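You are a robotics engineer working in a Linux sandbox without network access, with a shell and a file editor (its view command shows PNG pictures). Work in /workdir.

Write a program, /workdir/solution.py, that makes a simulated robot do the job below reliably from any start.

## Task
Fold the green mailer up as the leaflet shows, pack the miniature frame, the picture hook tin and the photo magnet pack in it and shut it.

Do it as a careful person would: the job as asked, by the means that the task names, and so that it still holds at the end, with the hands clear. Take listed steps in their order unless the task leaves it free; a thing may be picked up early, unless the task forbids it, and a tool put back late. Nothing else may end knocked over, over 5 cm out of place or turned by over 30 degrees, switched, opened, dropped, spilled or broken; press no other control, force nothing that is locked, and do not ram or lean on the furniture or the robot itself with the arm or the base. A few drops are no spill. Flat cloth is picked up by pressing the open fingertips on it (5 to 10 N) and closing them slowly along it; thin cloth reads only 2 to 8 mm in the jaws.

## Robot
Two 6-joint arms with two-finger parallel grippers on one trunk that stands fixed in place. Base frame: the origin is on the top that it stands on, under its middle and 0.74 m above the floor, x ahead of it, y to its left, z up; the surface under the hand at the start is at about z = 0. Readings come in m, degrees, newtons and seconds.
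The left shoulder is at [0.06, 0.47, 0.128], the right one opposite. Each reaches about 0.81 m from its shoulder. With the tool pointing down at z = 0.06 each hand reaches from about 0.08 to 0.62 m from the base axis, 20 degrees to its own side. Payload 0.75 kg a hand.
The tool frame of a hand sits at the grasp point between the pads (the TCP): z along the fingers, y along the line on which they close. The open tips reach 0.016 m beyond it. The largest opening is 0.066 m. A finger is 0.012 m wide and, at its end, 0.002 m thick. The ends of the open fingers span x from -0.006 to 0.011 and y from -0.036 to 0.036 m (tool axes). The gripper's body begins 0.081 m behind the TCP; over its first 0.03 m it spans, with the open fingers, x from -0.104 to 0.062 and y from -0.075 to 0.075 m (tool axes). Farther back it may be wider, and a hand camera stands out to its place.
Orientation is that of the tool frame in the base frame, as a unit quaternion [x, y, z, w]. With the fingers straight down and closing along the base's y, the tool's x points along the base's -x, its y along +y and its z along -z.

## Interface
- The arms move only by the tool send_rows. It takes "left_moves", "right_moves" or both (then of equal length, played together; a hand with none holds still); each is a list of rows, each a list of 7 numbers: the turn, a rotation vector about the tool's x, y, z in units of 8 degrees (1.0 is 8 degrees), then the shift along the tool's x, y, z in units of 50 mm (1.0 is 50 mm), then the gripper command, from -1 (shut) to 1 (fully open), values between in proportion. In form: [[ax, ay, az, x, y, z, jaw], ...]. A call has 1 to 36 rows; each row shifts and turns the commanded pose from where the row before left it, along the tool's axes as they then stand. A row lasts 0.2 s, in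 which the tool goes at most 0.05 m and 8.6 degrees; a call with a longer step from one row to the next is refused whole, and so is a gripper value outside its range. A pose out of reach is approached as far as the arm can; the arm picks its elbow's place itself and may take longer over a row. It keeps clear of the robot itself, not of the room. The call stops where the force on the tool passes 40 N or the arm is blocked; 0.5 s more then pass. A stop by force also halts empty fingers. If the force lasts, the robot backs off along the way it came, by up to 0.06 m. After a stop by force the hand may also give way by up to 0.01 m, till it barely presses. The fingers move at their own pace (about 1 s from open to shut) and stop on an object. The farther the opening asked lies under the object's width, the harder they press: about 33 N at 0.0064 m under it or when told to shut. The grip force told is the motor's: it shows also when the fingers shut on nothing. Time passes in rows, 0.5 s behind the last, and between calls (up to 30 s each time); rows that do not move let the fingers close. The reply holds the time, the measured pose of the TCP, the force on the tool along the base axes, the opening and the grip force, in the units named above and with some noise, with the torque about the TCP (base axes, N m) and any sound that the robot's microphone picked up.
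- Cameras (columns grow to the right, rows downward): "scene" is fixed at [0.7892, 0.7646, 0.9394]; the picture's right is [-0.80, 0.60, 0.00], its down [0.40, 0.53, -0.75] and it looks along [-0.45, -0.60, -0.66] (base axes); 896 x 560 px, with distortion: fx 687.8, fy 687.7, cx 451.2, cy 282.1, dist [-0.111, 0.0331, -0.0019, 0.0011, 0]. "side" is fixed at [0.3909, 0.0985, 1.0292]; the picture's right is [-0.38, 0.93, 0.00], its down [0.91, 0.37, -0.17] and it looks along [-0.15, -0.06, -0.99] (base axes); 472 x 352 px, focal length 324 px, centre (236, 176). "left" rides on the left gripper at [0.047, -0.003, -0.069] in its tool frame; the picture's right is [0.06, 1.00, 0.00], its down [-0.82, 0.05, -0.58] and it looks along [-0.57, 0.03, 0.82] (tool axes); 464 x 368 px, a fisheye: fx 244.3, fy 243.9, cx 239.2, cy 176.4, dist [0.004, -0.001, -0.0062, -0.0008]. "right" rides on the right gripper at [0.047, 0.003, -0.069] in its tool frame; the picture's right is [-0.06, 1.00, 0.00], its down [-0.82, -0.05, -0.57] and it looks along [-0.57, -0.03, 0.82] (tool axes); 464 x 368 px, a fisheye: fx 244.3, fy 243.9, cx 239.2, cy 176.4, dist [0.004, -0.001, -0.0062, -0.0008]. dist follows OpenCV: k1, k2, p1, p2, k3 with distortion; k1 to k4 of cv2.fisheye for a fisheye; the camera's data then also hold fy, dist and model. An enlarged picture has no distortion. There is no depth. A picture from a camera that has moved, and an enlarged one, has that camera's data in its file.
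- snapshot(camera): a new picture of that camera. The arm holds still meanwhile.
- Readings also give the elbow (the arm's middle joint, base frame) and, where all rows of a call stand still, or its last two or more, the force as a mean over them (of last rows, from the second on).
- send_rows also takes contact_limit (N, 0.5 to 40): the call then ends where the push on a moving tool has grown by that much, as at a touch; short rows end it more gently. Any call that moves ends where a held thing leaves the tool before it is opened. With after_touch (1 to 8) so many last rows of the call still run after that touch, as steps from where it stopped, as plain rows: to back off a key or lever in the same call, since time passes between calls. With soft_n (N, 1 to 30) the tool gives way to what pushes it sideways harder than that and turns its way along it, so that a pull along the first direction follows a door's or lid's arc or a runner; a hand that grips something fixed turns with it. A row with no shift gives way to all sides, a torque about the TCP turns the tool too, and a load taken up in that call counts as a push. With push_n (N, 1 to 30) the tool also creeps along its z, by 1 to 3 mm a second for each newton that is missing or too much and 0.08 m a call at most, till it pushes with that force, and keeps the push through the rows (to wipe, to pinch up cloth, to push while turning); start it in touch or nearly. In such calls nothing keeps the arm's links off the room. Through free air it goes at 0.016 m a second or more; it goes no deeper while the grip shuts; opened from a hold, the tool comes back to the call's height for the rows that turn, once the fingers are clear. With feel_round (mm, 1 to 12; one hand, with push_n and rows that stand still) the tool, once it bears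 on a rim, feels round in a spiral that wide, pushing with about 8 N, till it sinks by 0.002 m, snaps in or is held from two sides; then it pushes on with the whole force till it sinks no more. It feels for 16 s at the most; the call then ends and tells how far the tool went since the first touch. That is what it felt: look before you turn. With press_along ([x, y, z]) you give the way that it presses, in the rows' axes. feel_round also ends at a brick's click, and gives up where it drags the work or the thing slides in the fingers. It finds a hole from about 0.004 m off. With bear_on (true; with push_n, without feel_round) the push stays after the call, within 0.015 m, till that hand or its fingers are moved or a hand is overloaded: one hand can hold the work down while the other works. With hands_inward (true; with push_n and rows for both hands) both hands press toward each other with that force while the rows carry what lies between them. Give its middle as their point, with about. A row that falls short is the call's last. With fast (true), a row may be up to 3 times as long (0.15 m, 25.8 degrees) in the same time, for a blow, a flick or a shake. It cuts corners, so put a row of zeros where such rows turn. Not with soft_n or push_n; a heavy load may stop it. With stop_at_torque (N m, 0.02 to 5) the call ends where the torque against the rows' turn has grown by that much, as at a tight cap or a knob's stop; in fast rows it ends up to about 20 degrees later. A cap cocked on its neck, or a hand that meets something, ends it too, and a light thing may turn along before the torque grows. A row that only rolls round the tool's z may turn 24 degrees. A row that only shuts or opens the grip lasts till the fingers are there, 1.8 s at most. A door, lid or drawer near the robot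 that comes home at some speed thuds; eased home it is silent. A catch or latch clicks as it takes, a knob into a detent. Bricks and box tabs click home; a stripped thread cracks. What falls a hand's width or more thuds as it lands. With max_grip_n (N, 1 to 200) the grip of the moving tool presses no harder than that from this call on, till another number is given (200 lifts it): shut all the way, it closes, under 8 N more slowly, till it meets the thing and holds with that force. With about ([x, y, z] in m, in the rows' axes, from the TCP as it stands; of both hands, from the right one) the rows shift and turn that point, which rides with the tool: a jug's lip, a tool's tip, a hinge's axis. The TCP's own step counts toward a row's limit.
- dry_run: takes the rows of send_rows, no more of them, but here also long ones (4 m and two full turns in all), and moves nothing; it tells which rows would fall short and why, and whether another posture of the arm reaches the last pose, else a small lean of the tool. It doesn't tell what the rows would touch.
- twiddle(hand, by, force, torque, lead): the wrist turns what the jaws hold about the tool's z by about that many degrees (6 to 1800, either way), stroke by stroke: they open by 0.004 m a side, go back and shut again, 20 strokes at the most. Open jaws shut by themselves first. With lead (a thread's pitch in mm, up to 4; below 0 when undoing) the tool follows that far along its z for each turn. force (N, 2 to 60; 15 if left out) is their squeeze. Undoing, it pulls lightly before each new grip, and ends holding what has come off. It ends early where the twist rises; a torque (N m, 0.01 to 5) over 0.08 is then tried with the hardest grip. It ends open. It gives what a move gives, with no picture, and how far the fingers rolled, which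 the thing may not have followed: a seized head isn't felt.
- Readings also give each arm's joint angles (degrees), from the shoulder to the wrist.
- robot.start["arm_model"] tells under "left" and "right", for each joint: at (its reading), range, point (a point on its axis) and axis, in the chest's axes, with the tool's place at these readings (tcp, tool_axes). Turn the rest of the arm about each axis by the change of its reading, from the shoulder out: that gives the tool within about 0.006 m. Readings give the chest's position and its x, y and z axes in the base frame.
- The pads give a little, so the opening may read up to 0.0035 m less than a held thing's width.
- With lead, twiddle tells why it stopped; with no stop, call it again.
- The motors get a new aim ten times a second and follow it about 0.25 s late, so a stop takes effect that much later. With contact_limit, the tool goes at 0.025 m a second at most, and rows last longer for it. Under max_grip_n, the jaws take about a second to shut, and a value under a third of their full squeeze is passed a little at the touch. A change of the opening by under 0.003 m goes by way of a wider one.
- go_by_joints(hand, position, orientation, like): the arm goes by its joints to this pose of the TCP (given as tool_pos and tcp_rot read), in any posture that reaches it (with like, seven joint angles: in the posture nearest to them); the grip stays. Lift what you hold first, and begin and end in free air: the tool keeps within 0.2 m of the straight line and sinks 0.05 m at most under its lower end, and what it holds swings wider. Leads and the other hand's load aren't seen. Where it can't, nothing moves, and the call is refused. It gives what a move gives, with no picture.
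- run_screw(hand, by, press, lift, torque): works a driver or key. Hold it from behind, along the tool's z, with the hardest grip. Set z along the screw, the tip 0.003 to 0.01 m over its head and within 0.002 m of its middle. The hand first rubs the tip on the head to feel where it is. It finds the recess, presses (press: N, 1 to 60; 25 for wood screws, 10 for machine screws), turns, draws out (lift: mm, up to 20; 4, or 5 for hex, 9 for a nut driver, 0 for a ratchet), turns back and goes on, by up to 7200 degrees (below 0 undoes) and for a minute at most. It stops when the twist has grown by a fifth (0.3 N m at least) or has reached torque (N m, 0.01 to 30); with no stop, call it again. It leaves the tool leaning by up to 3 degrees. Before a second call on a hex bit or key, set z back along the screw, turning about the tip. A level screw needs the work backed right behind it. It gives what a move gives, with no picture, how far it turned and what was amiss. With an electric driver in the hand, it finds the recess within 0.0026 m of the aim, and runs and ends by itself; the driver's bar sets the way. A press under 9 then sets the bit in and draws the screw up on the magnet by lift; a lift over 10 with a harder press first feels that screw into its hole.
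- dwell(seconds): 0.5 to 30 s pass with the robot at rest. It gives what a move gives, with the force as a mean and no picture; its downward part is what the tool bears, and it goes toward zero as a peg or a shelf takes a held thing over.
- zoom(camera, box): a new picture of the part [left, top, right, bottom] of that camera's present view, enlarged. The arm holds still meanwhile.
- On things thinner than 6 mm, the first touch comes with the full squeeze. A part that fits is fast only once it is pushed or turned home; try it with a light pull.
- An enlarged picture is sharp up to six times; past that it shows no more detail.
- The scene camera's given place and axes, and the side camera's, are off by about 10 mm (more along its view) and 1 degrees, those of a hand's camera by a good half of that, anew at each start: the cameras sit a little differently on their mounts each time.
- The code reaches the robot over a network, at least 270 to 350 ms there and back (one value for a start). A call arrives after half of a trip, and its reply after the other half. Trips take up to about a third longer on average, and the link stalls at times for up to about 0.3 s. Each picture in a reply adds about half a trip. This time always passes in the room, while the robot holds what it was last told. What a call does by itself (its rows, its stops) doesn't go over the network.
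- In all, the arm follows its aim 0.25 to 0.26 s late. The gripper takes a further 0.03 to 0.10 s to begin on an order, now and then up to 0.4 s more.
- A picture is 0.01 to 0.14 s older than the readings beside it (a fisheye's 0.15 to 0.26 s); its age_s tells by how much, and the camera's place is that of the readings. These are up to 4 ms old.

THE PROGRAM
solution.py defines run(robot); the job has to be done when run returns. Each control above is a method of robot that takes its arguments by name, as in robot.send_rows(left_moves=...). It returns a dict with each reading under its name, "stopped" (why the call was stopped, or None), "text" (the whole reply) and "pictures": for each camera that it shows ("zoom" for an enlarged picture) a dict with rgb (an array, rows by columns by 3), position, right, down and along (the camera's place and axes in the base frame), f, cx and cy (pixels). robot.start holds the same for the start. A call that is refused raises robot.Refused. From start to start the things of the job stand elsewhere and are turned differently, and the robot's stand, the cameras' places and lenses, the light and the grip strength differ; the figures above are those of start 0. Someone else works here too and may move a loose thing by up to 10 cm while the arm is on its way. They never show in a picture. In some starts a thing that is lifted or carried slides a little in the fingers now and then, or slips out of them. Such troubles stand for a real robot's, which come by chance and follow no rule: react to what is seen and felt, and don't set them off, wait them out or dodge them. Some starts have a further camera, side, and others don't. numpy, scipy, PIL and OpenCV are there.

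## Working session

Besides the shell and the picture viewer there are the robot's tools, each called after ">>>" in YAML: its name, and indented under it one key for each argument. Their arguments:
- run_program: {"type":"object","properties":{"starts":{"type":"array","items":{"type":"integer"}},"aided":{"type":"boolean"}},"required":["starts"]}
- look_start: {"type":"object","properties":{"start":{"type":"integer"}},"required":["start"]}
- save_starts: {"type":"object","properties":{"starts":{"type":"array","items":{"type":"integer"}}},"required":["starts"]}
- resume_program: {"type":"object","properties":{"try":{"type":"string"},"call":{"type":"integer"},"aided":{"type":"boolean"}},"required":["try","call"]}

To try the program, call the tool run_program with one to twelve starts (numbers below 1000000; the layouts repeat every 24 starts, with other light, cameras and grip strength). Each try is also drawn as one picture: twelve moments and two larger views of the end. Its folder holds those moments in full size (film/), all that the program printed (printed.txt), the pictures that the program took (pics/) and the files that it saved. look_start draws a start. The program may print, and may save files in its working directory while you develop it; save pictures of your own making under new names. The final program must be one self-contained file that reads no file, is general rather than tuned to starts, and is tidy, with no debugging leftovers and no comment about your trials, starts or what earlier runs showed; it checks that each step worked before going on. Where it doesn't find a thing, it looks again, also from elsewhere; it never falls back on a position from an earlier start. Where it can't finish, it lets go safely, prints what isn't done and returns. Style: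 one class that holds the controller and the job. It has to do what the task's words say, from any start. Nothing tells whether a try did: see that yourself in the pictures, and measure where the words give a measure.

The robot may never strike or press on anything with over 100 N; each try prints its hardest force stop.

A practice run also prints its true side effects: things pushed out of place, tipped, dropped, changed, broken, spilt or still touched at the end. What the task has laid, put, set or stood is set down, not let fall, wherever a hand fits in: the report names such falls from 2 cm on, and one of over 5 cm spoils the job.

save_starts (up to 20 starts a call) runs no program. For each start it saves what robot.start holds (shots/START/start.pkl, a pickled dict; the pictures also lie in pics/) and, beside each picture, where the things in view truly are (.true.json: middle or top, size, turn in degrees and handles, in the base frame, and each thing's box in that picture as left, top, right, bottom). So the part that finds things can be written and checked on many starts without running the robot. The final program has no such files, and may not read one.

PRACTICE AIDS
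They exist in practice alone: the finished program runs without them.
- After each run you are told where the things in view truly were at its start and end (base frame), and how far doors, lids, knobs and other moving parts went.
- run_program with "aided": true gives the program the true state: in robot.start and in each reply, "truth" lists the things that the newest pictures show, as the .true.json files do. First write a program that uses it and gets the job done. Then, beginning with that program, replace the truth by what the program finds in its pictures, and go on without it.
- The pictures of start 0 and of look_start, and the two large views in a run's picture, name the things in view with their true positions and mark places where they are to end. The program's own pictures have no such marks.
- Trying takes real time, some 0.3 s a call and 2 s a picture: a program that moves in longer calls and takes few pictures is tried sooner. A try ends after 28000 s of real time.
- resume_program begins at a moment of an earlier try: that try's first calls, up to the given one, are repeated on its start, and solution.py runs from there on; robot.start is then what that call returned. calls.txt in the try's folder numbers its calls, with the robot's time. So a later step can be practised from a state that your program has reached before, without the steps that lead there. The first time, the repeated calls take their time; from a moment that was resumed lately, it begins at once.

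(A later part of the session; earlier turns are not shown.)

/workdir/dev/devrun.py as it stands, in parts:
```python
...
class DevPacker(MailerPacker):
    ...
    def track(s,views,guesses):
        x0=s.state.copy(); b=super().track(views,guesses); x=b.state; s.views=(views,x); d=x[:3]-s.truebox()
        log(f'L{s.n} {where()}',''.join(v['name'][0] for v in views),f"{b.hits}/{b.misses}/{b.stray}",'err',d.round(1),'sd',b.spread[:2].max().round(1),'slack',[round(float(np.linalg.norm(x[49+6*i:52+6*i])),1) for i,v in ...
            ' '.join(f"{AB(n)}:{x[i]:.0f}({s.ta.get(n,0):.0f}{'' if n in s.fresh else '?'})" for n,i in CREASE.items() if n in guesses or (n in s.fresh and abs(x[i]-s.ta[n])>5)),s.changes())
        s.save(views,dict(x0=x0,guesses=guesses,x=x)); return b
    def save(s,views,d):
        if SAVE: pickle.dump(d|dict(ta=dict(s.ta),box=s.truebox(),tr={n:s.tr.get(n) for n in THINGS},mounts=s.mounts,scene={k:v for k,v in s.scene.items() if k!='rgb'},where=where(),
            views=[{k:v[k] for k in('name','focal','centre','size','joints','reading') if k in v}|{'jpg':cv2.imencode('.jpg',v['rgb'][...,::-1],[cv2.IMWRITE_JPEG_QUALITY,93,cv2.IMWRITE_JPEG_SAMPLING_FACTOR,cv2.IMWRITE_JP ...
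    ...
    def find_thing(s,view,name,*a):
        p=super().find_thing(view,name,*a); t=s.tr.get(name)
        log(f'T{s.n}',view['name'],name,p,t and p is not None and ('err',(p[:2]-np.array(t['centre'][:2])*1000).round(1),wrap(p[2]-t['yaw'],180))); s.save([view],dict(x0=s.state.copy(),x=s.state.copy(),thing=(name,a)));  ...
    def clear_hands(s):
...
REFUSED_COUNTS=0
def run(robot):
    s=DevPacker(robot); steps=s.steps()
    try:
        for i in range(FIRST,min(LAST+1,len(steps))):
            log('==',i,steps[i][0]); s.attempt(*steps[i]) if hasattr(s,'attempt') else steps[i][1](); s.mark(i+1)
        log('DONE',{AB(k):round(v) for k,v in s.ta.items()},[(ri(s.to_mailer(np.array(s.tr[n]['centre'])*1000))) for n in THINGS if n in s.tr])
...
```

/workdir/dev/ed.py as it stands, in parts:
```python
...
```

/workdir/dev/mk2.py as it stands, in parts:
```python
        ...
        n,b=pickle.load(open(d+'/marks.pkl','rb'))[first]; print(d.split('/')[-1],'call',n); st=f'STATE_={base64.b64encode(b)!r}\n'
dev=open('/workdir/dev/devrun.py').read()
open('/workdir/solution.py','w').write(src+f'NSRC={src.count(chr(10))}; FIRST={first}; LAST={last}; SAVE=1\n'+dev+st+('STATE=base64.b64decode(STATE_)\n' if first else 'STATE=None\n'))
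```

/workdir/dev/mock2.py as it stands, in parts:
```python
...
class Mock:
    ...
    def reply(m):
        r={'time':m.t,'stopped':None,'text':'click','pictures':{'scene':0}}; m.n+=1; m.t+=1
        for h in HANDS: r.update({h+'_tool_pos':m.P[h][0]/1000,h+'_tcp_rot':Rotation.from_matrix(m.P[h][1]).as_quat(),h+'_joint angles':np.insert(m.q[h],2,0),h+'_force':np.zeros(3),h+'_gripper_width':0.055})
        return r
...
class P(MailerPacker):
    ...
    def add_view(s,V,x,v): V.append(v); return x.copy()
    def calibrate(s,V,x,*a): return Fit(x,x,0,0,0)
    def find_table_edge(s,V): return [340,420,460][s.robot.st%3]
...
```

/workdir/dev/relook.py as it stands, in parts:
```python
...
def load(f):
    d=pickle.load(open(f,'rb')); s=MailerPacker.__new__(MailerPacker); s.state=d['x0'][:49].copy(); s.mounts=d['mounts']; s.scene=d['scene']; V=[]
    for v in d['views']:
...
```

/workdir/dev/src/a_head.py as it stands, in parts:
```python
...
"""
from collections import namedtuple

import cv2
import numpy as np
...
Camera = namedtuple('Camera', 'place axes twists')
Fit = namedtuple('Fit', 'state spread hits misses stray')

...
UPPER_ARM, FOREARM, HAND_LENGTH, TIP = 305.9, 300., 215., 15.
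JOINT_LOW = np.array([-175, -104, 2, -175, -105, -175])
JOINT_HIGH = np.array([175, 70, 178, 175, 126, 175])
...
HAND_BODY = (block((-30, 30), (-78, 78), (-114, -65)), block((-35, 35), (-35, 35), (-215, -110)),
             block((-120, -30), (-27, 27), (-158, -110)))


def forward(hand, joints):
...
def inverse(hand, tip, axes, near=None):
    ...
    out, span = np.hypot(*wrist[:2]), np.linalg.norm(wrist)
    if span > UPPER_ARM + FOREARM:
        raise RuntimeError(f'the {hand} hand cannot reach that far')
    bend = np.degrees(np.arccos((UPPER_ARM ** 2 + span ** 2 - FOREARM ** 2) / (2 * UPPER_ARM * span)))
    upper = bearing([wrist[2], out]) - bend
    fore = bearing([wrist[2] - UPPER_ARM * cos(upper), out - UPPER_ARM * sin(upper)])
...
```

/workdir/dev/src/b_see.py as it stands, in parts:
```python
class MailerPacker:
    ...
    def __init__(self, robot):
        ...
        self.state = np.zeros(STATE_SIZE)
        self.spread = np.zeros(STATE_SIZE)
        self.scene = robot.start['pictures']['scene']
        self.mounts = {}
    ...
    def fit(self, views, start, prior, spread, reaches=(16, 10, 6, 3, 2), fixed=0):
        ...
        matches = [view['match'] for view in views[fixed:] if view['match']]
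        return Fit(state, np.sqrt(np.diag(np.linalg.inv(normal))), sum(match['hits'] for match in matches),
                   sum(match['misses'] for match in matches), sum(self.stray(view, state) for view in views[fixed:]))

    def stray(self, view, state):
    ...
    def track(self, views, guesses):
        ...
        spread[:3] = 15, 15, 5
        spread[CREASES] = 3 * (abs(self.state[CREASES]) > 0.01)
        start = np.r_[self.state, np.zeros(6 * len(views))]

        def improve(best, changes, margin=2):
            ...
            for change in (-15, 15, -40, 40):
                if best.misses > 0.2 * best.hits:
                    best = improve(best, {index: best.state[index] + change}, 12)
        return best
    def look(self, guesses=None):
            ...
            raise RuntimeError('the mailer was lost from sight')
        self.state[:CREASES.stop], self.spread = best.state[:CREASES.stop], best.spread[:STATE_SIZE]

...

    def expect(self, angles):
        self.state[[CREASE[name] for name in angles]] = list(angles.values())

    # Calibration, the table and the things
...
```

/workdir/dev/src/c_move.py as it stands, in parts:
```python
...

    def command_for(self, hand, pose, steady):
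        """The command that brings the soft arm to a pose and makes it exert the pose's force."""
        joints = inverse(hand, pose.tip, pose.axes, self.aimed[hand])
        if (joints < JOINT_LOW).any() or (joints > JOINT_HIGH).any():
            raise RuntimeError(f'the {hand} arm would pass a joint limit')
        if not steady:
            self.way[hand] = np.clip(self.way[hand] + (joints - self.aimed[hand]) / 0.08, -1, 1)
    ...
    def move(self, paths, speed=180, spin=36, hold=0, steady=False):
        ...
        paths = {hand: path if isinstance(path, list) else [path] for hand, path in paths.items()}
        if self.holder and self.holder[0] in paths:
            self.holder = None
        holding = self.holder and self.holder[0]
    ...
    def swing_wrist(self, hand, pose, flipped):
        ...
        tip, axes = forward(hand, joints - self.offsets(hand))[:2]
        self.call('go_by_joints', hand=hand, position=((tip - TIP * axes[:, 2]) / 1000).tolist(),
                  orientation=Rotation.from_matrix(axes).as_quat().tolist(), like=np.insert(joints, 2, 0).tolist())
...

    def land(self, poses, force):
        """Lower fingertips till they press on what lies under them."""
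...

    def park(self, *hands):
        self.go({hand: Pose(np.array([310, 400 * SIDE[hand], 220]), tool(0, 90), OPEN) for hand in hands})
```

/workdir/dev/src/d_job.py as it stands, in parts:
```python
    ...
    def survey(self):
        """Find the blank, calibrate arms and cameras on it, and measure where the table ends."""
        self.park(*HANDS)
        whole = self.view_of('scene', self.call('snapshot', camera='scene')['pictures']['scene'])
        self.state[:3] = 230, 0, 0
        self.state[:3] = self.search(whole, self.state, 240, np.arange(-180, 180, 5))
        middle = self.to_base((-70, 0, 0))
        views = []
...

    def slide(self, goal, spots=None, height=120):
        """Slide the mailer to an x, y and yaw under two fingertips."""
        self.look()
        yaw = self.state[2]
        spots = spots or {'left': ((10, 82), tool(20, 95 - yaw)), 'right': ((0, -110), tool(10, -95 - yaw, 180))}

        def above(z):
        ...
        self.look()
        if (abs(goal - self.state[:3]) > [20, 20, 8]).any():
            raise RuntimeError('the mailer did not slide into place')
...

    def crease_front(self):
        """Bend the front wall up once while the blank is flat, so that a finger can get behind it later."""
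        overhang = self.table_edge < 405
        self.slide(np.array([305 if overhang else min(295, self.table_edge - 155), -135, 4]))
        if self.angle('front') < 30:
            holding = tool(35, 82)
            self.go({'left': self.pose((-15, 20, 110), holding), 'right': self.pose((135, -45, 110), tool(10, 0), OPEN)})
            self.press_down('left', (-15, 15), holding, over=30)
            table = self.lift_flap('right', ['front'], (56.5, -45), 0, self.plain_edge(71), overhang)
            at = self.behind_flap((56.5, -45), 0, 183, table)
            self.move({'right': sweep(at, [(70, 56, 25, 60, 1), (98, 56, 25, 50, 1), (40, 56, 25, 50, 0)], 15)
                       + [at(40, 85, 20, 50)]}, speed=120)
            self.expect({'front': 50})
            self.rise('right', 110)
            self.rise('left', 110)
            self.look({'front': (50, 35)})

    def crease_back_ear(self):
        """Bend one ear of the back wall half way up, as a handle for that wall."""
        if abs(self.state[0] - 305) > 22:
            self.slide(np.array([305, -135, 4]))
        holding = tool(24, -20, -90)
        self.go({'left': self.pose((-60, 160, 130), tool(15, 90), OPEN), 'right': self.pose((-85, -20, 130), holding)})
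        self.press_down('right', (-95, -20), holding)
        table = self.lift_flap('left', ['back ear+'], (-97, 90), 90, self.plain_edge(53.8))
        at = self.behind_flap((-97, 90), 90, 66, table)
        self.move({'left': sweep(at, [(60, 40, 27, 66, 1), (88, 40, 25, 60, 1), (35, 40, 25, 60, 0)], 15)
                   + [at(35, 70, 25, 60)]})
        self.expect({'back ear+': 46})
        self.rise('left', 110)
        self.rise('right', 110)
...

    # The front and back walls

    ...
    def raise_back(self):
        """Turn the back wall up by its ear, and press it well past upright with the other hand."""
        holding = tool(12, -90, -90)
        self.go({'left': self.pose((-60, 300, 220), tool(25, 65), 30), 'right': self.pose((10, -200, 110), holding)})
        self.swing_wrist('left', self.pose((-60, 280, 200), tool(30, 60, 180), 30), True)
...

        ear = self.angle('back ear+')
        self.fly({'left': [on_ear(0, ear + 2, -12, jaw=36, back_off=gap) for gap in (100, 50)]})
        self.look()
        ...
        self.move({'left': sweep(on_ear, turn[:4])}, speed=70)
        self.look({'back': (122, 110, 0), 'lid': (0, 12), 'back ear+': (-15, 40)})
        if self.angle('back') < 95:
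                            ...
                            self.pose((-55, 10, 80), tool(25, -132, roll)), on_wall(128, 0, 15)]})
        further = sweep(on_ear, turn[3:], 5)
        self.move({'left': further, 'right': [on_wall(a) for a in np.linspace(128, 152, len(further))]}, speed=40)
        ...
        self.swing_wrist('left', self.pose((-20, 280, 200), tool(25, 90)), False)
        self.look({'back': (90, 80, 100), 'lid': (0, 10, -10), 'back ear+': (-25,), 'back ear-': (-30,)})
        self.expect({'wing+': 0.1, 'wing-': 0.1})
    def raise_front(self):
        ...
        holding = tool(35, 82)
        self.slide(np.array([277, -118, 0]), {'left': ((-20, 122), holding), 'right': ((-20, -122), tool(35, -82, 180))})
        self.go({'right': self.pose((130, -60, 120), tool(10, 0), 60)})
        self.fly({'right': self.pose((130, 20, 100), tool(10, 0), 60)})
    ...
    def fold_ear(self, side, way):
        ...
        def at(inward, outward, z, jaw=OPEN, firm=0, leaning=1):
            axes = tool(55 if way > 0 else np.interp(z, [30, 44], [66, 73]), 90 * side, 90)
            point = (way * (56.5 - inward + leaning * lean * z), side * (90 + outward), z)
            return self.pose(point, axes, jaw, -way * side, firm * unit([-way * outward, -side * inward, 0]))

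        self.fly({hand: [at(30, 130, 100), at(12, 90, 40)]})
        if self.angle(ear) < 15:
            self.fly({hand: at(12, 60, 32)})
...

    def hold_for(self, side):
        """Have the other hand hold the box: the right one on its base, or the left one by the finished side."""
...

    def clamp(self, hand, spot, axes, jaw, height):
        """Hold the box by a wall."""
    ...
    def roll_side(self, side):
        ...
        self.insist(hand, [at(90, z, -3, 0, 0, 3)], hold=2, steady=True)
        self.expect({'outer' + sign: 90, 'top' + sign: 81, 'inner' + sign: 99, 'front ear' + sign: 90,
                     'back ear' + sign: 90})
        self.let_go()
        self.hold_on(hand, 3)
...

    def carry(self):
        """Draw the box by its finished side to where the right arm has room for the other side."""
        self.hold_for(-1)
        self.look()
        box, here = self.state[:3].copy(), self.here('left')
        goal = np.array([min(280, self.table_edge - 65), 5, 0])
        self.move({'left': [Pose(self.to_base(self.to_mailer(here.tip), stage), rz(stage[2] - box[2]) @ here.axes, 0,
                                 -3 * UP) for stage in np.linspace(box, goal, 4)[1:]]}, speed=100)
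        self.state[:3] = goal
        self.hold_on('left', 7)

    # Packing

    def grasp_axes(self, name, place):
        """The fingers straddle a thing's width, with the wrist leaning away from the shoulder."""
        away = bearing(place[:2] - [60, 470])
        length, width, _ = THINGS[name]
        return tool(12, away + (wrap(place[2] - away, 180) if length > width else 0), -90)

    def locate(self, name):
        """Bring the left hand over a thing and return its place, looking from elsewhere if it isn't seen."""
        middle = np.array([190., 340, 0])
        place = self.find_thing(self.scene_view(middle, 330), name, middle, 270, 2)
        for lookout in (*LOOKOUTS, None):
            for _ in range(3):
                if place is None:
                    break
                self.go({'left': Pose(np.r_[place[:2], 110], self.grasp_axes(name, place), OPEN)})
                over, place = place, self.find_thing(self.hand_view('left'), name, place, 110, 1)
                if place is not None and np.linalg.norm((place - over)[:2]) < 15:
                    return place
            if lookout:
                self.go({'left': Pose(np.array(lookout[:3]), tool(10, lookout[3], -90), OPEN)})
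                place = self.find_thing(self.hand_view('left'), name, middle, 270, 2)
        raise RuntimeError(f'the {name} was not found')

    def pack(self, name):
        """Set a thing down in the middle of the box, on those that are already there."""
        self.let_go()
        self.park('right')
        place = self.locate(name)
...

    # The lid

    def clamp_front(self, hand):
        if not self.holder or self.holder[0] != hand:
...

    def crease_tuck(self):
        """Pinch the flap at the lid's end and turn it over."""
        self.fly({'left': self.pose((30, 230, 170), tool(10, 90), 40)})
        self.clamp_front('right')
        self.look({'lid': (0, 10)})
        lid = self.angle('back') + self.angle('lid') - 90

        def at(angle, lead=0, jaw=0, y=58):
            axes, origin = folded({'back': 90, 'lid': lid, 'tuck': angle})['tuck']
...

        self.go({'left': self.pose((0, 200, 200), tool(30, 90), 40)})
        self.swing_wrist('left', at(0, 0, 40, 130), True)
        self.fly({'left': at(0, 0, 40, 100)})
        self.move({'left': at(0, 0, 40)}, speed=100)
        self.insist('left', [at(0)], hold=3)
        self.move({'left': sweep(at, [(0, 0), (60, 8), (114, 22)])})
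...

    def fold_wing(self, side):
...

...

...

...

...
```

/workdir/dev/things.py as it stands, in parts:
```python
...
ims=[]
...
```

```bash
cd /workdir && python3 - <<'E'
exec(open('/workdir/dev/ed.py').read())
# head
sub(A,"""    if span > UPPER_ARM + FOREARM:
        raise RuntimeError(f'the {hand} hand cannot reach that far')
    bend = np.degrees(np.arccos((UPPER_ARM ** 2 + span ** 2 - FOREARM ** 2) / (2 * UPPER_ARM * span)))
""","""    bend = np.degrees(np.arccos(min(1, (UPPER_ARM ** 2 + span ** 2 - FOREARM ** 2) / (2 * UPPER_ARM * span))))
""")
sub(A,"JOINT_LOW = np.array([-175, -104, 2,","JOINT_LOW = np.array([-175, -104, 14,")
sub(A,"from collections import namedtuple\n","from collections import namedtuple\nfrom contextlib import suppress\n")
sub(A,"'state spread hits misses stray'","'state hits misses stray'")
sub(A,"""             block((-120, -30), (-27, 27), (-158, -110)))
""","""             block((-120, -30), (-27, 27), (-158, -110)))
OPEN_FINGERS = block((-15, 15), (-42, 42), (-65, 0))
""")
# sight
sub(B,"        self.spread = np.zeros(STATE_SIZE)\n","        self.locked = []\n")
sub(B,"""        return Fit(state, np.sqrt(np.diag(np.linalg.inv(normal))), sum(match['hits'] for match in matches),
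                   sum(match['misses'] for match in matches), sum(self.stray(view, state) for view in views[fixed:]))
""","""        return Fit(state, sum(match['hits'] for match in matches), sum(match['misses'] for match in matches),
                   sum(self.stray(view, state) for view in views[fixed:]))
""")
sub(B,"""        spread[CREASES] = 3 * (abs(self.state[CREASES]) > 0.01)
""","""        spread[CREASES] = 3 * (abs(self.state[CREASES]) > 0.01)
        spread[self.locked] = 0
""")
sub(B,"if best.misses > 0.2 * best.hits:\n                    best","if best.misses > 0.2 * best.hits and index not in self.locked:\n                    best")
sub(B,"self.state[:CREASES.stop], self.spread = best.state[:CREASES.stop], best.spread[:STATE_SIZE]","self.state[:CREASES.stop] = best.state[:CREASES.stop]")
sub(B,"""    def expect(self, angles):
        self.state[[CREASE[name] for name in angles]] = list(angles.values())
""","""    def expect(self, angles, for_good=False):
        creases = [CREASE[name] for name in angles]
        self.state[creases] = list(angles.values())
        self.locked += creases * for_good

    def clearance(self, pose):
        \"\"\"How near the open hand comes to the mailer in a pose.\"\"\"
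        axes, origins = fold(self.state)
        points = (apply(axes[EDGE_PANELS], EDGE_POINTS) + origins[EDGE_PANELS] - pose.tip) @ pose.axes
        return min(np.linalg.norm(points - np.clip(points, part.min(0), part.max(0)), axis=1).min()
                   for part in (*HAND_BODY, OPEN_FINGERS))
""")
# moves
sub(C,"""        if (joints < JOINT_LOW).any() or (joints > JOINT_HIGH).any():
            raise RuntimeError(f'the {hand} arm would pass a joint limit')
""","")
sub(C,"""    def command_for(self""","""    def check_reach(self, hand, path):
        joints = self.aimed[hand]
        for pose in path:
            joints = inverse(hand, pose.tip, pose.axes, joints)
            if (joints < JOINT_LOW).any() or (joints > JOINT_HIGH).any():
                raise RuntimeError(f'the {hand} arm cannot reach a pose')

    def command_for(self""")
sub(C,"""        if self.holder and self.holder[0] in paths:
""","""        for hand, path in paths.items():
            self.check_reach(hand, path)
        if self.holder and self.holder[0] in paths:
""")
between(C,"        self.call('go_by_joints'","    def land(",'''        target = {'position': ((tip - TIP * axes[:, 2]) / 1000).tolist(), 'like': np.insert(joints, 2, 0).tolist(),
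                  'orientation': Rotation.from_matrix(axes).as_quat().tolist()}
        for _ in range(3):
            with suppress(RuntimeError):
                self.call('go_by_joints', hand=hand, **target)
                self.anchor(hand)
                return
            self.fly({hand: self.shifted(hand, (0, 35 * SIDE[hand], 20))})
        raise RuntimeError(f'the {hand} wrist found no way round')

''')
between(C,"    def park(",None,'''    def park(self, *hands):
        """Take hands out of the way and out of the scene camera's sight of the mailer."""
        poses = {hand: Pose(np.array([265, 450 * SIDE[hand], 220]), tool(0, 90), OPEN) for hand in hands}
        poses = {hand: pose for hand, pose in poses.items() if np.linalg.norm(pose.tip - self.goal[hand].tip) > 15}
        for hand, pose in poses.items():
            if self.aimed[hand][4] < 0:
                self.swing_wrist(hand, pose._replace(tip=pose.tip - (0, 60 * SIDE[hand], 0)), False)
        if poses:
            self.go(poses)

''')
# job
sub(D,"""        self.park(*HANDS)
        whole =""","""        self.park(*HANDS)
        self.state[:] = 0
        for hand in HANDS:
            self.anchor(hand)
        whole =""")
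between(D,"    def crease_front(","    # The front and back walls",'''    def crease_front(self):
        """Bend the front wall up once while the blank is flat, so that a finger can get behind it later."""
        overhang = self.table_edge < 405
        self.slide(np.array([305 if overhang else min(295, self.table_edge - 155), -135, 4]))
        holding = tool(35, 82)
        self.go({'left': self.pose((-15, 20, 110), holding), 'right': self.pose((135, -45, 110), tool(10, 0), OPEN)})
        self.press_down('left', (-15, 15), holding, over=30)
        table = self.lift_flap('right', ['front'], (56.5, -45), 0, self.plain_edge(71), overhang)
        at = self.behind_flap((56.5, -45), 0, 183, table)
        self.move({'right': sweep(at, [(70, 56, 25, 60, 1), (98, 56, 25, 50, 1), (40, 56, 25, 50, 0)], 15)
                   + [at(40, 85, 20, 50)]}, speed=120)
        self.rise('right', 110)
        self.rise('left', 110)
        self.look({'front': (50, 35, 10)})

    def crease_back_ear(self):
        """Bend one ear of the back wall half way up, as a handle for that wall."""
        self.keep_at(np.array([305, -135, 4]))
        holding = tool(24, -20, -90)
        self.go({'left': self.pose((-60, 160, 130), tool(15, 90), OPEN), 'right': self.pose((-85, -20, 130), holding)})
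        self.press_down('right', (-95, -20), holding)
        table = self.lift_flap('left', ['back ear+'], (-97, 90), 90, self.plain_edge(53.8))
        at = self.behind_flap((-97, 90), 90, 66, table)
        self.move({'left': sweep(at, [(60, 40, 27, 66, 1), (88, 40, 25, 60, 1), (35, 40, 25, 60, 0)], 15)
                   + [at(35, 70, 25, 60)]})
        self.rise('left', 110)
        self.rise('right', 110)
        self.look({'back ear+': (46, 30, 10)})

''')
sub(D,'''    def slide(self, goal, spots=None, height=120):
        """Slide the mailer to an x, y and yaw under two fingertips."""
        self.look()
        yaw = self.state[2]
        spots = spots or {'left': ((10, 82), tool(20, 95 - yaw)), 'right': ((0, -110), tool(10, -95 - yaw, 180))}
''','''    def is_at(self, goal):
        return (abs(goal - self.state[:3]) < [22, 22, 9]).all()

    def keep_at(self, goal):
        if not self.is_at(goal):
            self.let_go()
            self.slide(goal)

    def slide(self, goal):
        """Slide the mailer to an x, y and yaw under two fingertips."""
        self.look()
        yaw, height = self.state[2], 120
        if self.angle('back') < 30:
            spots = {'left': ((10, 82), tool(20, 95 - yaw)), 'right': ((0, -110), tool(10, -95 - yaw, 180))}
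        else:
            spots = {'left': ((-15, 135), tool(35, 82)), 'right': ((-15, -135), tool(35, -82, 180))}
''')
sub(D,"if (abs(goal - self.state[:3]) > [20, 20, 8]).any():","if not self.is_at(goal):")
sub(D,'''        holding = tool(12, -90, -90)
        self.go({'left': self.pose((-60, 300, 220)''','''        flat = self.angle('back') < 20
        if flat:
            self.fold_in('back ear+', self.crease_back_ear, 30)
        self.keep_at(np.array([305, -135, 4]))
        holding = tool(12, -90, -90)
        self.go({'left': self.pose((-60, 300, 220)''')
between(D,"        ear = self.angle('back ear+')\n","        self.look({'back': (122",'''        turn = [(45, 35, 8, 1.5, 14), (88, 5, 22, 2, 10), (128, -20, 22, 4, 5), (150, -38, 17, 3, 0)]
        wall, ear = self.angle('back'), self.angle('back ear+')
        twist, pinched = np.interp(wall, [0, 45, 88], [-12, 8, 22]), 52 if flat else ear
        self.fly({'left': [on_ear(wall, ear + 2, twist, jaw=36, back_off=gap) for gap in (100, 50)]})
        self.look()
        self.move({'left': [on_ear(wall, pinched - 4, twist, jaw=30, back_off=25), on_ear(wall, pinched, twist, jaw=16)]},
                  speed=80)
        self.move({'left': on_ear(wall, pinched, twist)}, hold=3)
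        box = self.state[:3].copy()
        self.move({'left': sweep(on_ear, [(wall, pinched, twist, 0, 0), *(row for row in turn[:3] if row[0] > wall)])},
                  speed=70)
''')
sub(D,"further = sweep(on_ear, turn[3:], 5)","further = sweep(on_ear, turn[2:], 5)")
sub(D,"""self.look({'back': (90, 80, 100), 'lid'""","""self.look({'back': (90, 80, 100, 60), 'lid'""")
sub(D,"""        self.slide(np.array([277, -118, 0]), {'left': ((-20, 122), holding), 'right': ((-20, -122), tool(35, -82, 180))})
""","""        self.slide(self.station(1))
""")
sub(D,"""            axes = tool(55 if way > 0 else np.interp(z, [30, 44], [66, 73]), 90 * side, 90)
""","""            axes = tool(55 if way > 0 else np.interp(outward, [-16, 24], [73, 56]), 90 * side, 90)
""")
sub(D,"""        self.fly({hand: [at(30, 130, 100), at(12, 90, 40)]})
""","""        if not self.is_at(self.station(side)):
            raise RuntimeError('the box was pushed out of place')
        self.fly({hand: [at(30, 130, 100), at(12, 90, 40)]})
""")
between(D,"    def hold_for(","    def clamp(",'''    def station(self, side):
        """Where the box stands while a side is made; it stays at the second place to be packed and shut."""
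        return np.array([277, -118, 0] if side > 0 else [min(280, self.table_edge - 65), 5, 0])

    def hold_for(self, side):
        """Bring the box to a side's station and have the other hand hold it.

        The right hand stands on the base, where it also keeps the lid from leaning in; the left one pinches the
        finished side.
        """
        if side > 0:
            self.keep_at(self.station(side))
            if not self.holder:
                holding = tool(15, -60, 180)
                self.go({'right': self.pose((20, -60, 140), holding)})
                self.fly({'right': self.pose((15, -46, 40), holding)})
                self.press_down('right', (-9, -46), holding, over=25)
        else:
            if not self.holder:
                self.clamp('left', (14, 90), tool(0, 90), 30, 22)
            self.carry()

''')
sub(D,"""                     'back ear' + sign: 90})
""","""                     'back ear' + sign: 90}, for_good=True)
""")
sub(D,"'top' + sign: 81, 'inner' + sign: 99,","'top' + sign: 82, 'inner' + sign: 98,")
between(D,"    def carry(","    # The lid",'''    def carry(self):
        """Draw the box to its second station by the wall that is held, unless it is there."""
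        self.look()
        box, goal, hand = self.state[:3].copy(), self.station(-1), self.holder[0]
        if not self.is_at(goal):
            here = self.here(hand)
            self.move({hand: [Pose(self.to_base(self.to_mailer(here.tip), stage), rz(stage[2] - box[2]) @ here.axes, 0,
                                   -3 * UP) for stage in np.linspace(box, goal, 4)[1:]]}, speed=100)
            self.state[:3] = goal
            self.hold_on(hand, 7)
            self.look()
        if not self.is_at(goal):
            raise RuntimeError('the box did not follow the hand')

    def clamp_front(self, hand):
        if not self.holder or self.holder[0] != hand:
            self.let_go()
            self.clamp(hand, (56.5, 57 * SIDE[hand]), tool(0, 0, 90 - 90 * SIDE[hand]), 24, 38)

    def free_box(self):
        """Leave the box standing free at its second station."""
        self.let_go()
        self.look()
        if not self.is_at(self.station(-1)):
            self.clamp_front('left' if self.to_base((56.5, 0, 0))[1] > 0 else 'right')
            self.carry()
            self.let_go()

    # Packing

    def grasp_axes(self, name, place):
        """The fingers straddle a thing's width; the wrist leans away from the shoulder, if the box leaves room."""
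        away = bearing(place[:2] - [60, 470])
        length, width, _ = THINGS[name]
        turns = wrap(place[2] - away + np.array([0, 180])) if length > width else range(-150, 151, 30)
        return max((tool(12, away + turn, -90) for turn in sorted(turns, key=abs)),
                   key=lambda axes: min(15, self.clearance(Pose(np.r_[place[:2], 10], axes))))

    def go_round(self, pose):
        """Take the left hand to a pose by a way that passes the lid at a distance."""
        ends = [self.goal['left'], pose]
        if min(self.to_mailer(end.tip)[0] for end in ends) < 0:
            for end in ends:
                x, y, z = self.to_mailer(end.tip)
                if y < 215:
                    self.go({'left': end._replace(tip=self.to_base((x, 235, z)))})
        self.go({'left': pose})

    def locate(self, name):
        """Bring the left hand over a thing and return its place, looking from elsewhere if it isn't seen."""
        middle = np.array([190., 340, 0])
        place = self.find_thing(self.scene_view(middle, 330), name, middle, 270, 2)
        for lookout in (*LOOKOUTS, None):
            for _ in range(3):
                if place is None:
                    break
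                self.go_round(Pose(np.r_[place[:2], 110], self.grasp_axes(name, place), OPEN))
                over, place = place, self.find_thing(self.hand_view('left'), name, place, 110, 1)
                if place is not None and np.linalg.norm((place - over)[:2]) < 15:
                    return place
            if lookout:
                self.go_round(Pose(np.array(lookout[:3]), tool(10, lookout[3], -90), OPEN))
                place = self.find_thing(self.hand_view('left'), name, middle, 270, 2)
        raise RuntimeError(f'the {name} was not found')

    def holds(self, name):
        return THINGS[name][1] - 8 < self.opening('left') < OPEN - 3

    def pack(self, name):
        """Take a thing from where it lies and set it down in the box; if that fails, it is put back."""
        self.free_box()
        self.park('right')
        place = self.locate(name)
        axes = self.grasp_axes(name, place)

        def at(z, jaw):
            return Pose(np.r_[place[:2], z], axes, jaw)

        self.fly({'left': at(40, OPEN)})
        if self.move({'left': at(10, OPEN)}, speed=80)[0] or self.here('left').tip[2] > 16:
            raise RuntimeError(f'the fingers did not get round the {name}')
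        self.move({'left': at(10, 0)}, hold=2)
        try:
            self.fly({'left': at(105, 0)})
            self.stow(name)
        except RuntimeError:
            if self.holds(name):
                self.rise('left', 110)
                self.go_round(at(105, 0))
                self.move({'left': [at(10, 0), at(10, OPEN)]}, speed=80, hold=2)
            raise

    def stow(self, name):
        """Set the held thing down in the middle of the box, on those that are already there."""
        height = 7 + THING_HEIGHT * list(THINGS).index(name)

        def at(x, y, z, jaw=0):
            return self.pose((x, y, z), tool(12, 0, -90), jaw)

        def check_hold():
            if not self.holds(name) or self.goal['left'].force.any():
                raise RuntimeError(f'the {name} is not in the fingers')

        check_hold()
        self.go_round(at(25, 150, 105))
        self.look()
        check_hold()
        self.fly({'left': [at(15, 0, 100), at(-6, 0, 85)]})
        check_hold()
        self.move({'left': at(-7, 0, height + 9)}, speed=120)
        self.move({'left': at(-7, 0, height)}, speed=40, hold=1)
        check_hold()
        if self.here('left').tip[2] > height + 14:
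            raise RuntimeError(f'the {name} did not go down into the box')
        self.move({'left': at(-7, 0, height, OPEN)}, hold=1)
        self.fly({'left': [at(-5, 0, 90, OPEN), at(15, 0, 125, OPEN)]})
        seen = self.find_thing(self.hand_view('left'), name, self.to_base((0, 0, 0)), 60, 1, height + 12)
        self.fly({'left': at(30, 150, 130, OPEN)})
        if seen is None:
            raise RuntimeError(f'the {name} is not seen in the box')

''')
sub(D," or self.goal['left'].force.any()","")
between(D,"    # The lid\n","    def crease_tuck(","    # The lid\n\n")
sub(D,"""        self.fly({'left': self.pose((30, 230, 170), tool(10, 90), 40)})
        self.clamp_front('right')
        self.look({'lid': (0, 10)})
""","""        self.free_box()
        self.go({'left': self.pose((30, 230, 170), tool(10, 90), 40)})
        self.clamp_front('right')
        self.look({'lid': (0, 10)})
""")
sub(D,"def at(angle, lead=0, jaw=0, y=58):","def at(angle, lead=0, jaw=0, y=65):")
sub(D,"""        self.go({'left': self.pose((0, 200, 200), tool(30, 90), 40)})
        self.swing_wrist('left', at(0, 0, 40, 130), True)
        self.fly({'left': at(0, 0, 40, 100)})
        self.move({'left': at(0, 0, 40)}, speed=100)
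        self.insist('left', [at(0)], hold=3)
        self.move({'left': sweep(at, [(0, 0), (60, 8), (114, 22)])})
""","""        start = self.angle('tuck')
        self.go({'left': self.pose((0, 200, 200), tool(30, 90), 40)})
        self.swing_wrist('left', at(start, 0, 40, 130), True)
        self.fly({'left': at(start, 0, 40, 100)})
        self.move({'left': at(start, 0, 40)}, speed=100)
        self.insist('left', [at(start)], hold=3)
        self.move({'left': sweep(at, [(start, 0), (60, 8), (114, 22)])})
""")
sub(D,"""        self.look({'tuck': (55, 40, 70, 0), 'lid': (self.angle('lid'),)})
""","""        self.swing_wrist('left', self.pose((0, 260, 200), tool(30, 90), OPEN), False)
        self.look({'tuck': (55, 40, 70, 0), 'lid': (self.angle('lid'),)})
""")
sub(D,"""        self.clamp_front(HAND_AT[-side])
        self.look()
""","""        self.clamp_front(HAND_AT[-side])
        self.carry()
""")
sub(D,"""        if self.aimed[hand][4] > 0:
            self.go({hand: self.pose((0, 200 * side, 170), tool(30, 90 * side, 90 - 90 * side), OPEN)})
            self.swing_wrist(hand, at(30, 130), True)
        else:
            self.go({hand: at(30, 130)})
""","""        self.go({hand: self.pose((0, 200 * side, 170), tool(30, 90 * side, 90 - 90 * side), OPEN)})
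        self.swing_wrist(hand, at(30, 130), True)
""")
sub(D,"""        self.look({wing: (90, 70, 45, 10), 'lid': (self.angle('lid'),)})
""","""        self.expect({wing: 90})

    def fold_wings(self):
        \"\"\"Fold both wings in; they can only be seen well once the hands are away.\"\"\"
        for side, sign in SUFFIX.items():
            if self.angle('wing' + sign) < 72:
                self.fold_wing(side)
        self.let_go()
        self.park(*HANDS)
        self.look({'wing+': (90, 60, 10), 'wing-': (90, 60, 10), 'lid': (self.angle('lid'),)})
        if min(self.angle('wing+'), self.angle('wing-')) < 72:
            raise RuntimeError('a wing did not stay folded')
""")
between(D,"    def shut(",None,'''    def lead_tuck_in(self):
        """Bring the lid down with its flap pinched toward it, so that the flap passes inside the front wall."""
        lid, tuck = self.angle('back') + self.angle('lid') - 90, self.angle('tuck')
        first = self.astride(lid, tuck)
        self.go({'right': Pose(first.tip - 60 * first.axes[:, 2], first.axes, OPEN)})
        self.fly({'right': Pose(first.tip - 20 * first.axes[:, 2], first.axes, OPEN)})
        trail = np.zeros(3)
        for stages in ([(lid, tuck), (25, 70), (38, 82), (42, 95)], [(42, 95), (45, 106), (48, 114)],
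                       [(48, 114), (57, 115), (62, 112)]):
            poses = sweep(self.astride, [(max(angle, min(lid, 48)), bend) for angle, bend in stages], 3)
            self.move({'right': [pose._replace(tip=pose.tip + trail) for pose in poses]}, speed=50, spin=20)
            trail = np.clip(trail + 0.7 * (poses[-1].tip - self.here('right').tip), -10, 10)

    def shut(self):
        """Shut the lid against a fingertip behind the box, and see from the side that it stays down."""
        self.free_box()
        backing = tool(55, 135)
        self.go({'left': self.pose((-100, 150, 110), backing)})
        self.look()
        self.fly({'left': [self.pose((-90, 10, 62), backing), self.pose((-72, -5, 58), backing)]})
        self.move({'left': self.pose((-58, -10, 58), backing)}, speed=40)
        self.look({'lid': (self.angle('lid'),), 'tuck': (self.angle('tuck'),)})

        def on_lid(lid, tilt, press=0):
            return self.pose([-56.5, -15, 72.3] + ry(lid) @ [-1.5, 0, 64], ry(tilt) @ rx(20) @ tool(0, 0, 180), OPEN, 1,
                             -press * UP)

        if self.angle('lid') < 62:
            self.lead_tuck_in()
        else:
            self.go({'right': on_lid(64, 15)._replace(tip=on_lid(64, 15).tip + 60 * UP)})
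        self.move({'right': [on_lid(64, 15), on_lid(70, 5), on_lid(78, 0), on_lid(86, 0), on_lid(92, 0, 3)]},
                  speed=50, spin=20, hold=2)
        self.fly({'right': [self.shifted('right', 90 * UP), self.shifted('right', (0, -150, 100))],
                  'left': [self.shifted('left', (-20, 20, 10)), self.shifted('left', (-30, 150, 70))]})
        self.park('left')
        self.go({'right': self.pose((20, -200, 130), tool(15, -90, 90), OPEN)})
        self.look({'lid': (90, 75, 50), 'tuck': (88, 95, 58)})
        self.park('right')
        if self.angle('lid') < 82:
            raise RuntimeError('the lid did not stay shut')

    # The whole job

    def fold_in(self, crease, action, angle=70):
        """Work on a crease till it is seen to stay at an angle or more, three times at most."""
        for _ in range(3):
            if self.angle(crease) < angle:
                action()
        if self.angle(crease) < angle:
            raise RuntimeError(f'the {crease} crease did not stay folded')

    def clear_hands(self):
        """Let go, draw each hand back along its fingers, and take it away to its own side."""
        self.holder = None
        for hand in HANDS:
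            self.anchor(hand)
            self.goal[hand] = self.goal[hand]._replace(jaw=min(OPEN, self.opening(hand) + 14))
            with suppress(RuntimeError):
                self.move({hand: self.goal[hand]}, hold=2, steady=True)
        for hand in HANDS:
            here, side = self.goal[hand], SIDE[hand]
            x, y, z = here.tip - 80 * here.axes[:, 2] * (here.tip[2] < 160)
            for spot in (x, y, z), (x, side * max(side * y, side * self.state[1] + 230), max(z, 190)):
                with suppress(RuntimeError):
                    self.fly({hand: here._replace(tip=np.array(spot))}, speed=120)
            with suppress(RuntimeError):
                self.park(hand)

    def attempt(self, step, tries=3):
        """Do a step; when it goes wrong, clear the hands, see how things stand, and begin it again."""
        for number in range(tries):
            try:
                if number and self.table_edge:
                    self.look()
                return step()
            except (RuntimeError, ValueError, cv2.error) as trouble:
                self.trouble = trouble  #DEV
                self.clear_hands()
                if number == tries - 1:
                    raise RuntimeError(trouble) from trouble

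    def steps(self):
        return [('finding the mailer', self.survey),
                ('creasing the front wall', lambda: self.fold_in('front', self.crease_front, 30)),
                ('raising the back wall', lambda: self.fold_in('back', self.raise_back, 84)),
                ('raising the front wall', lambda: self.fold_in('front', self.raise_front, 84)),
                ('folding in the left ears', lambda: self.fold_ears(1)),
                ('rolling the left side', lambda: self.roll_side(1)),
                ('folding in the right ears', lambda: self.fold_ears(-1)),
                ('rolling the right side', lambda: self.roll_side(-1)),
                *((f'packing the {name}', lambda name=name: self.pack(name)) for name in THINGS),
                ('bending the flap of the lid', lambda: self.fold_in('tuck', self.crease_tuck, 40)),
                ('folding in the wings', self.fold_wings),
                ('shutting the lid', self.shut)]

    def work(self):
        steps = self.steps()
        for index, (_, step) in enumerate(steps):
            try:
                self.attempt(step)
            except RuntimeError as trouble:
                print(f'Stopped, because {trouble}. Not done: {", ".join(name for name, _ in steps[index:])}.')
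                return
        print('The mailer is folded up, packed and shut.')
''')
open(E,'w').write('''

def run(robot):
    MailerPacker(robot).work()
''')
sub('/workdir/dev/devrun.py',"s.attempt(*steps[i]) if hasattr(s,'attempt') else steps[i][1]()","s.attempt(steps[i][1])")
sub('/workdir/dev/devrun.py',"'sd',b.spread[:2].max().round(1),","")
sub('/workdir/dev/devrun.py',"log(f'T{s.n}',view['name'],name,p,","log(f'T{s.n}',view['name'],name,p if p is None else p.round(),round(s.score,2),")
sub('/workdir/dev/devrun.py',"def save(s,views,d):\n        if SAVE: pickle.dump(d|dict(","def save(s,views,d):\n        if SAVE: pickle.dump(d|dict(locked=s.locked,edge=s.table_edge,")
sub('/workdir/dev/relook.py',"s.mounts=d['mounts'];","s.mounts=d['mounts']; s.locked=d.get('locked',[]); s.table_edge=d.get('edge') or 470;")
sub('/workdir/dev/mock2.py',"Fit(x,x,0,0,0)","Fit(x,0,0,0)")
sub('/workdir/dev/mock2.py',"h+'_gripper_width':0.055","h+'_gripper_width':0.052")
E
python3 dev/mock2.py
```

```text
fold_in:1574 raise_back:1146 l q5 23 2:13 5:13 8:13 11:13 14:13
roll_side:1314 let_go:1324 r hands 23 0:11 1:11 2:11 3:11 4:11
fold_ears:1255 fold_in:1574 fold_ear:1199 r rmin 7 0:174 3:174 6:174 9:174 12:174
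fold_ears:1255 fold_in:1574 fold_ear:1204 r rmin 7 0:172 3:172 6:172 9:172 12:172
fold_wings:1506 fold_wing:1489 l rmin 7 0:173 3:173 6:173 9:173 12:173
fold_wings:1506 fold_wing:1493 l rmin 23 0:152 3:152 6:152 9:152 12:152
fold_wings:1506 fold_wing:1494 l rmin 23 0:167 3:167 6:167 9:167 12:167
fold_wings:1506 fold_wing:1493 r rmin 23 0:159 3:159 6:159 9:159 12:159
fold_wings:1506 fold_wing:1494 r rmin 7 0:174 3:174 6:174 9:174 12:174
fold_in:1574 raise_back:1136 r rmin 8 2:168 5:168 8:168 11:168 14:168
pack:1400 locate:1384 go_round:1374 l rmin 1 11:173
pack:1406 l rmin 2 11:171 20:175
pack:1407 l rmin 3 11:170 20:173 17:174
pack:1409 l rmin 3 11:170 20:173 17:174
pack:1411 l rmin 3 11:170 20:174 17:175
```

```bash
cd /workdir && cat dev/src/*.py | sed -n '1489p;1493,1494p' && python3 dev/mk2.py 0 13
```

```text
        self.fly({hand: at(30, 85)})
        self.fly({hand: at(-16, 72)})
        self.move({hand: [at(*spot) for spot in ((-18, 42), (5, 42), (22, 38), (36, 28), (43, 13), (44, -3), (39, -18),
```

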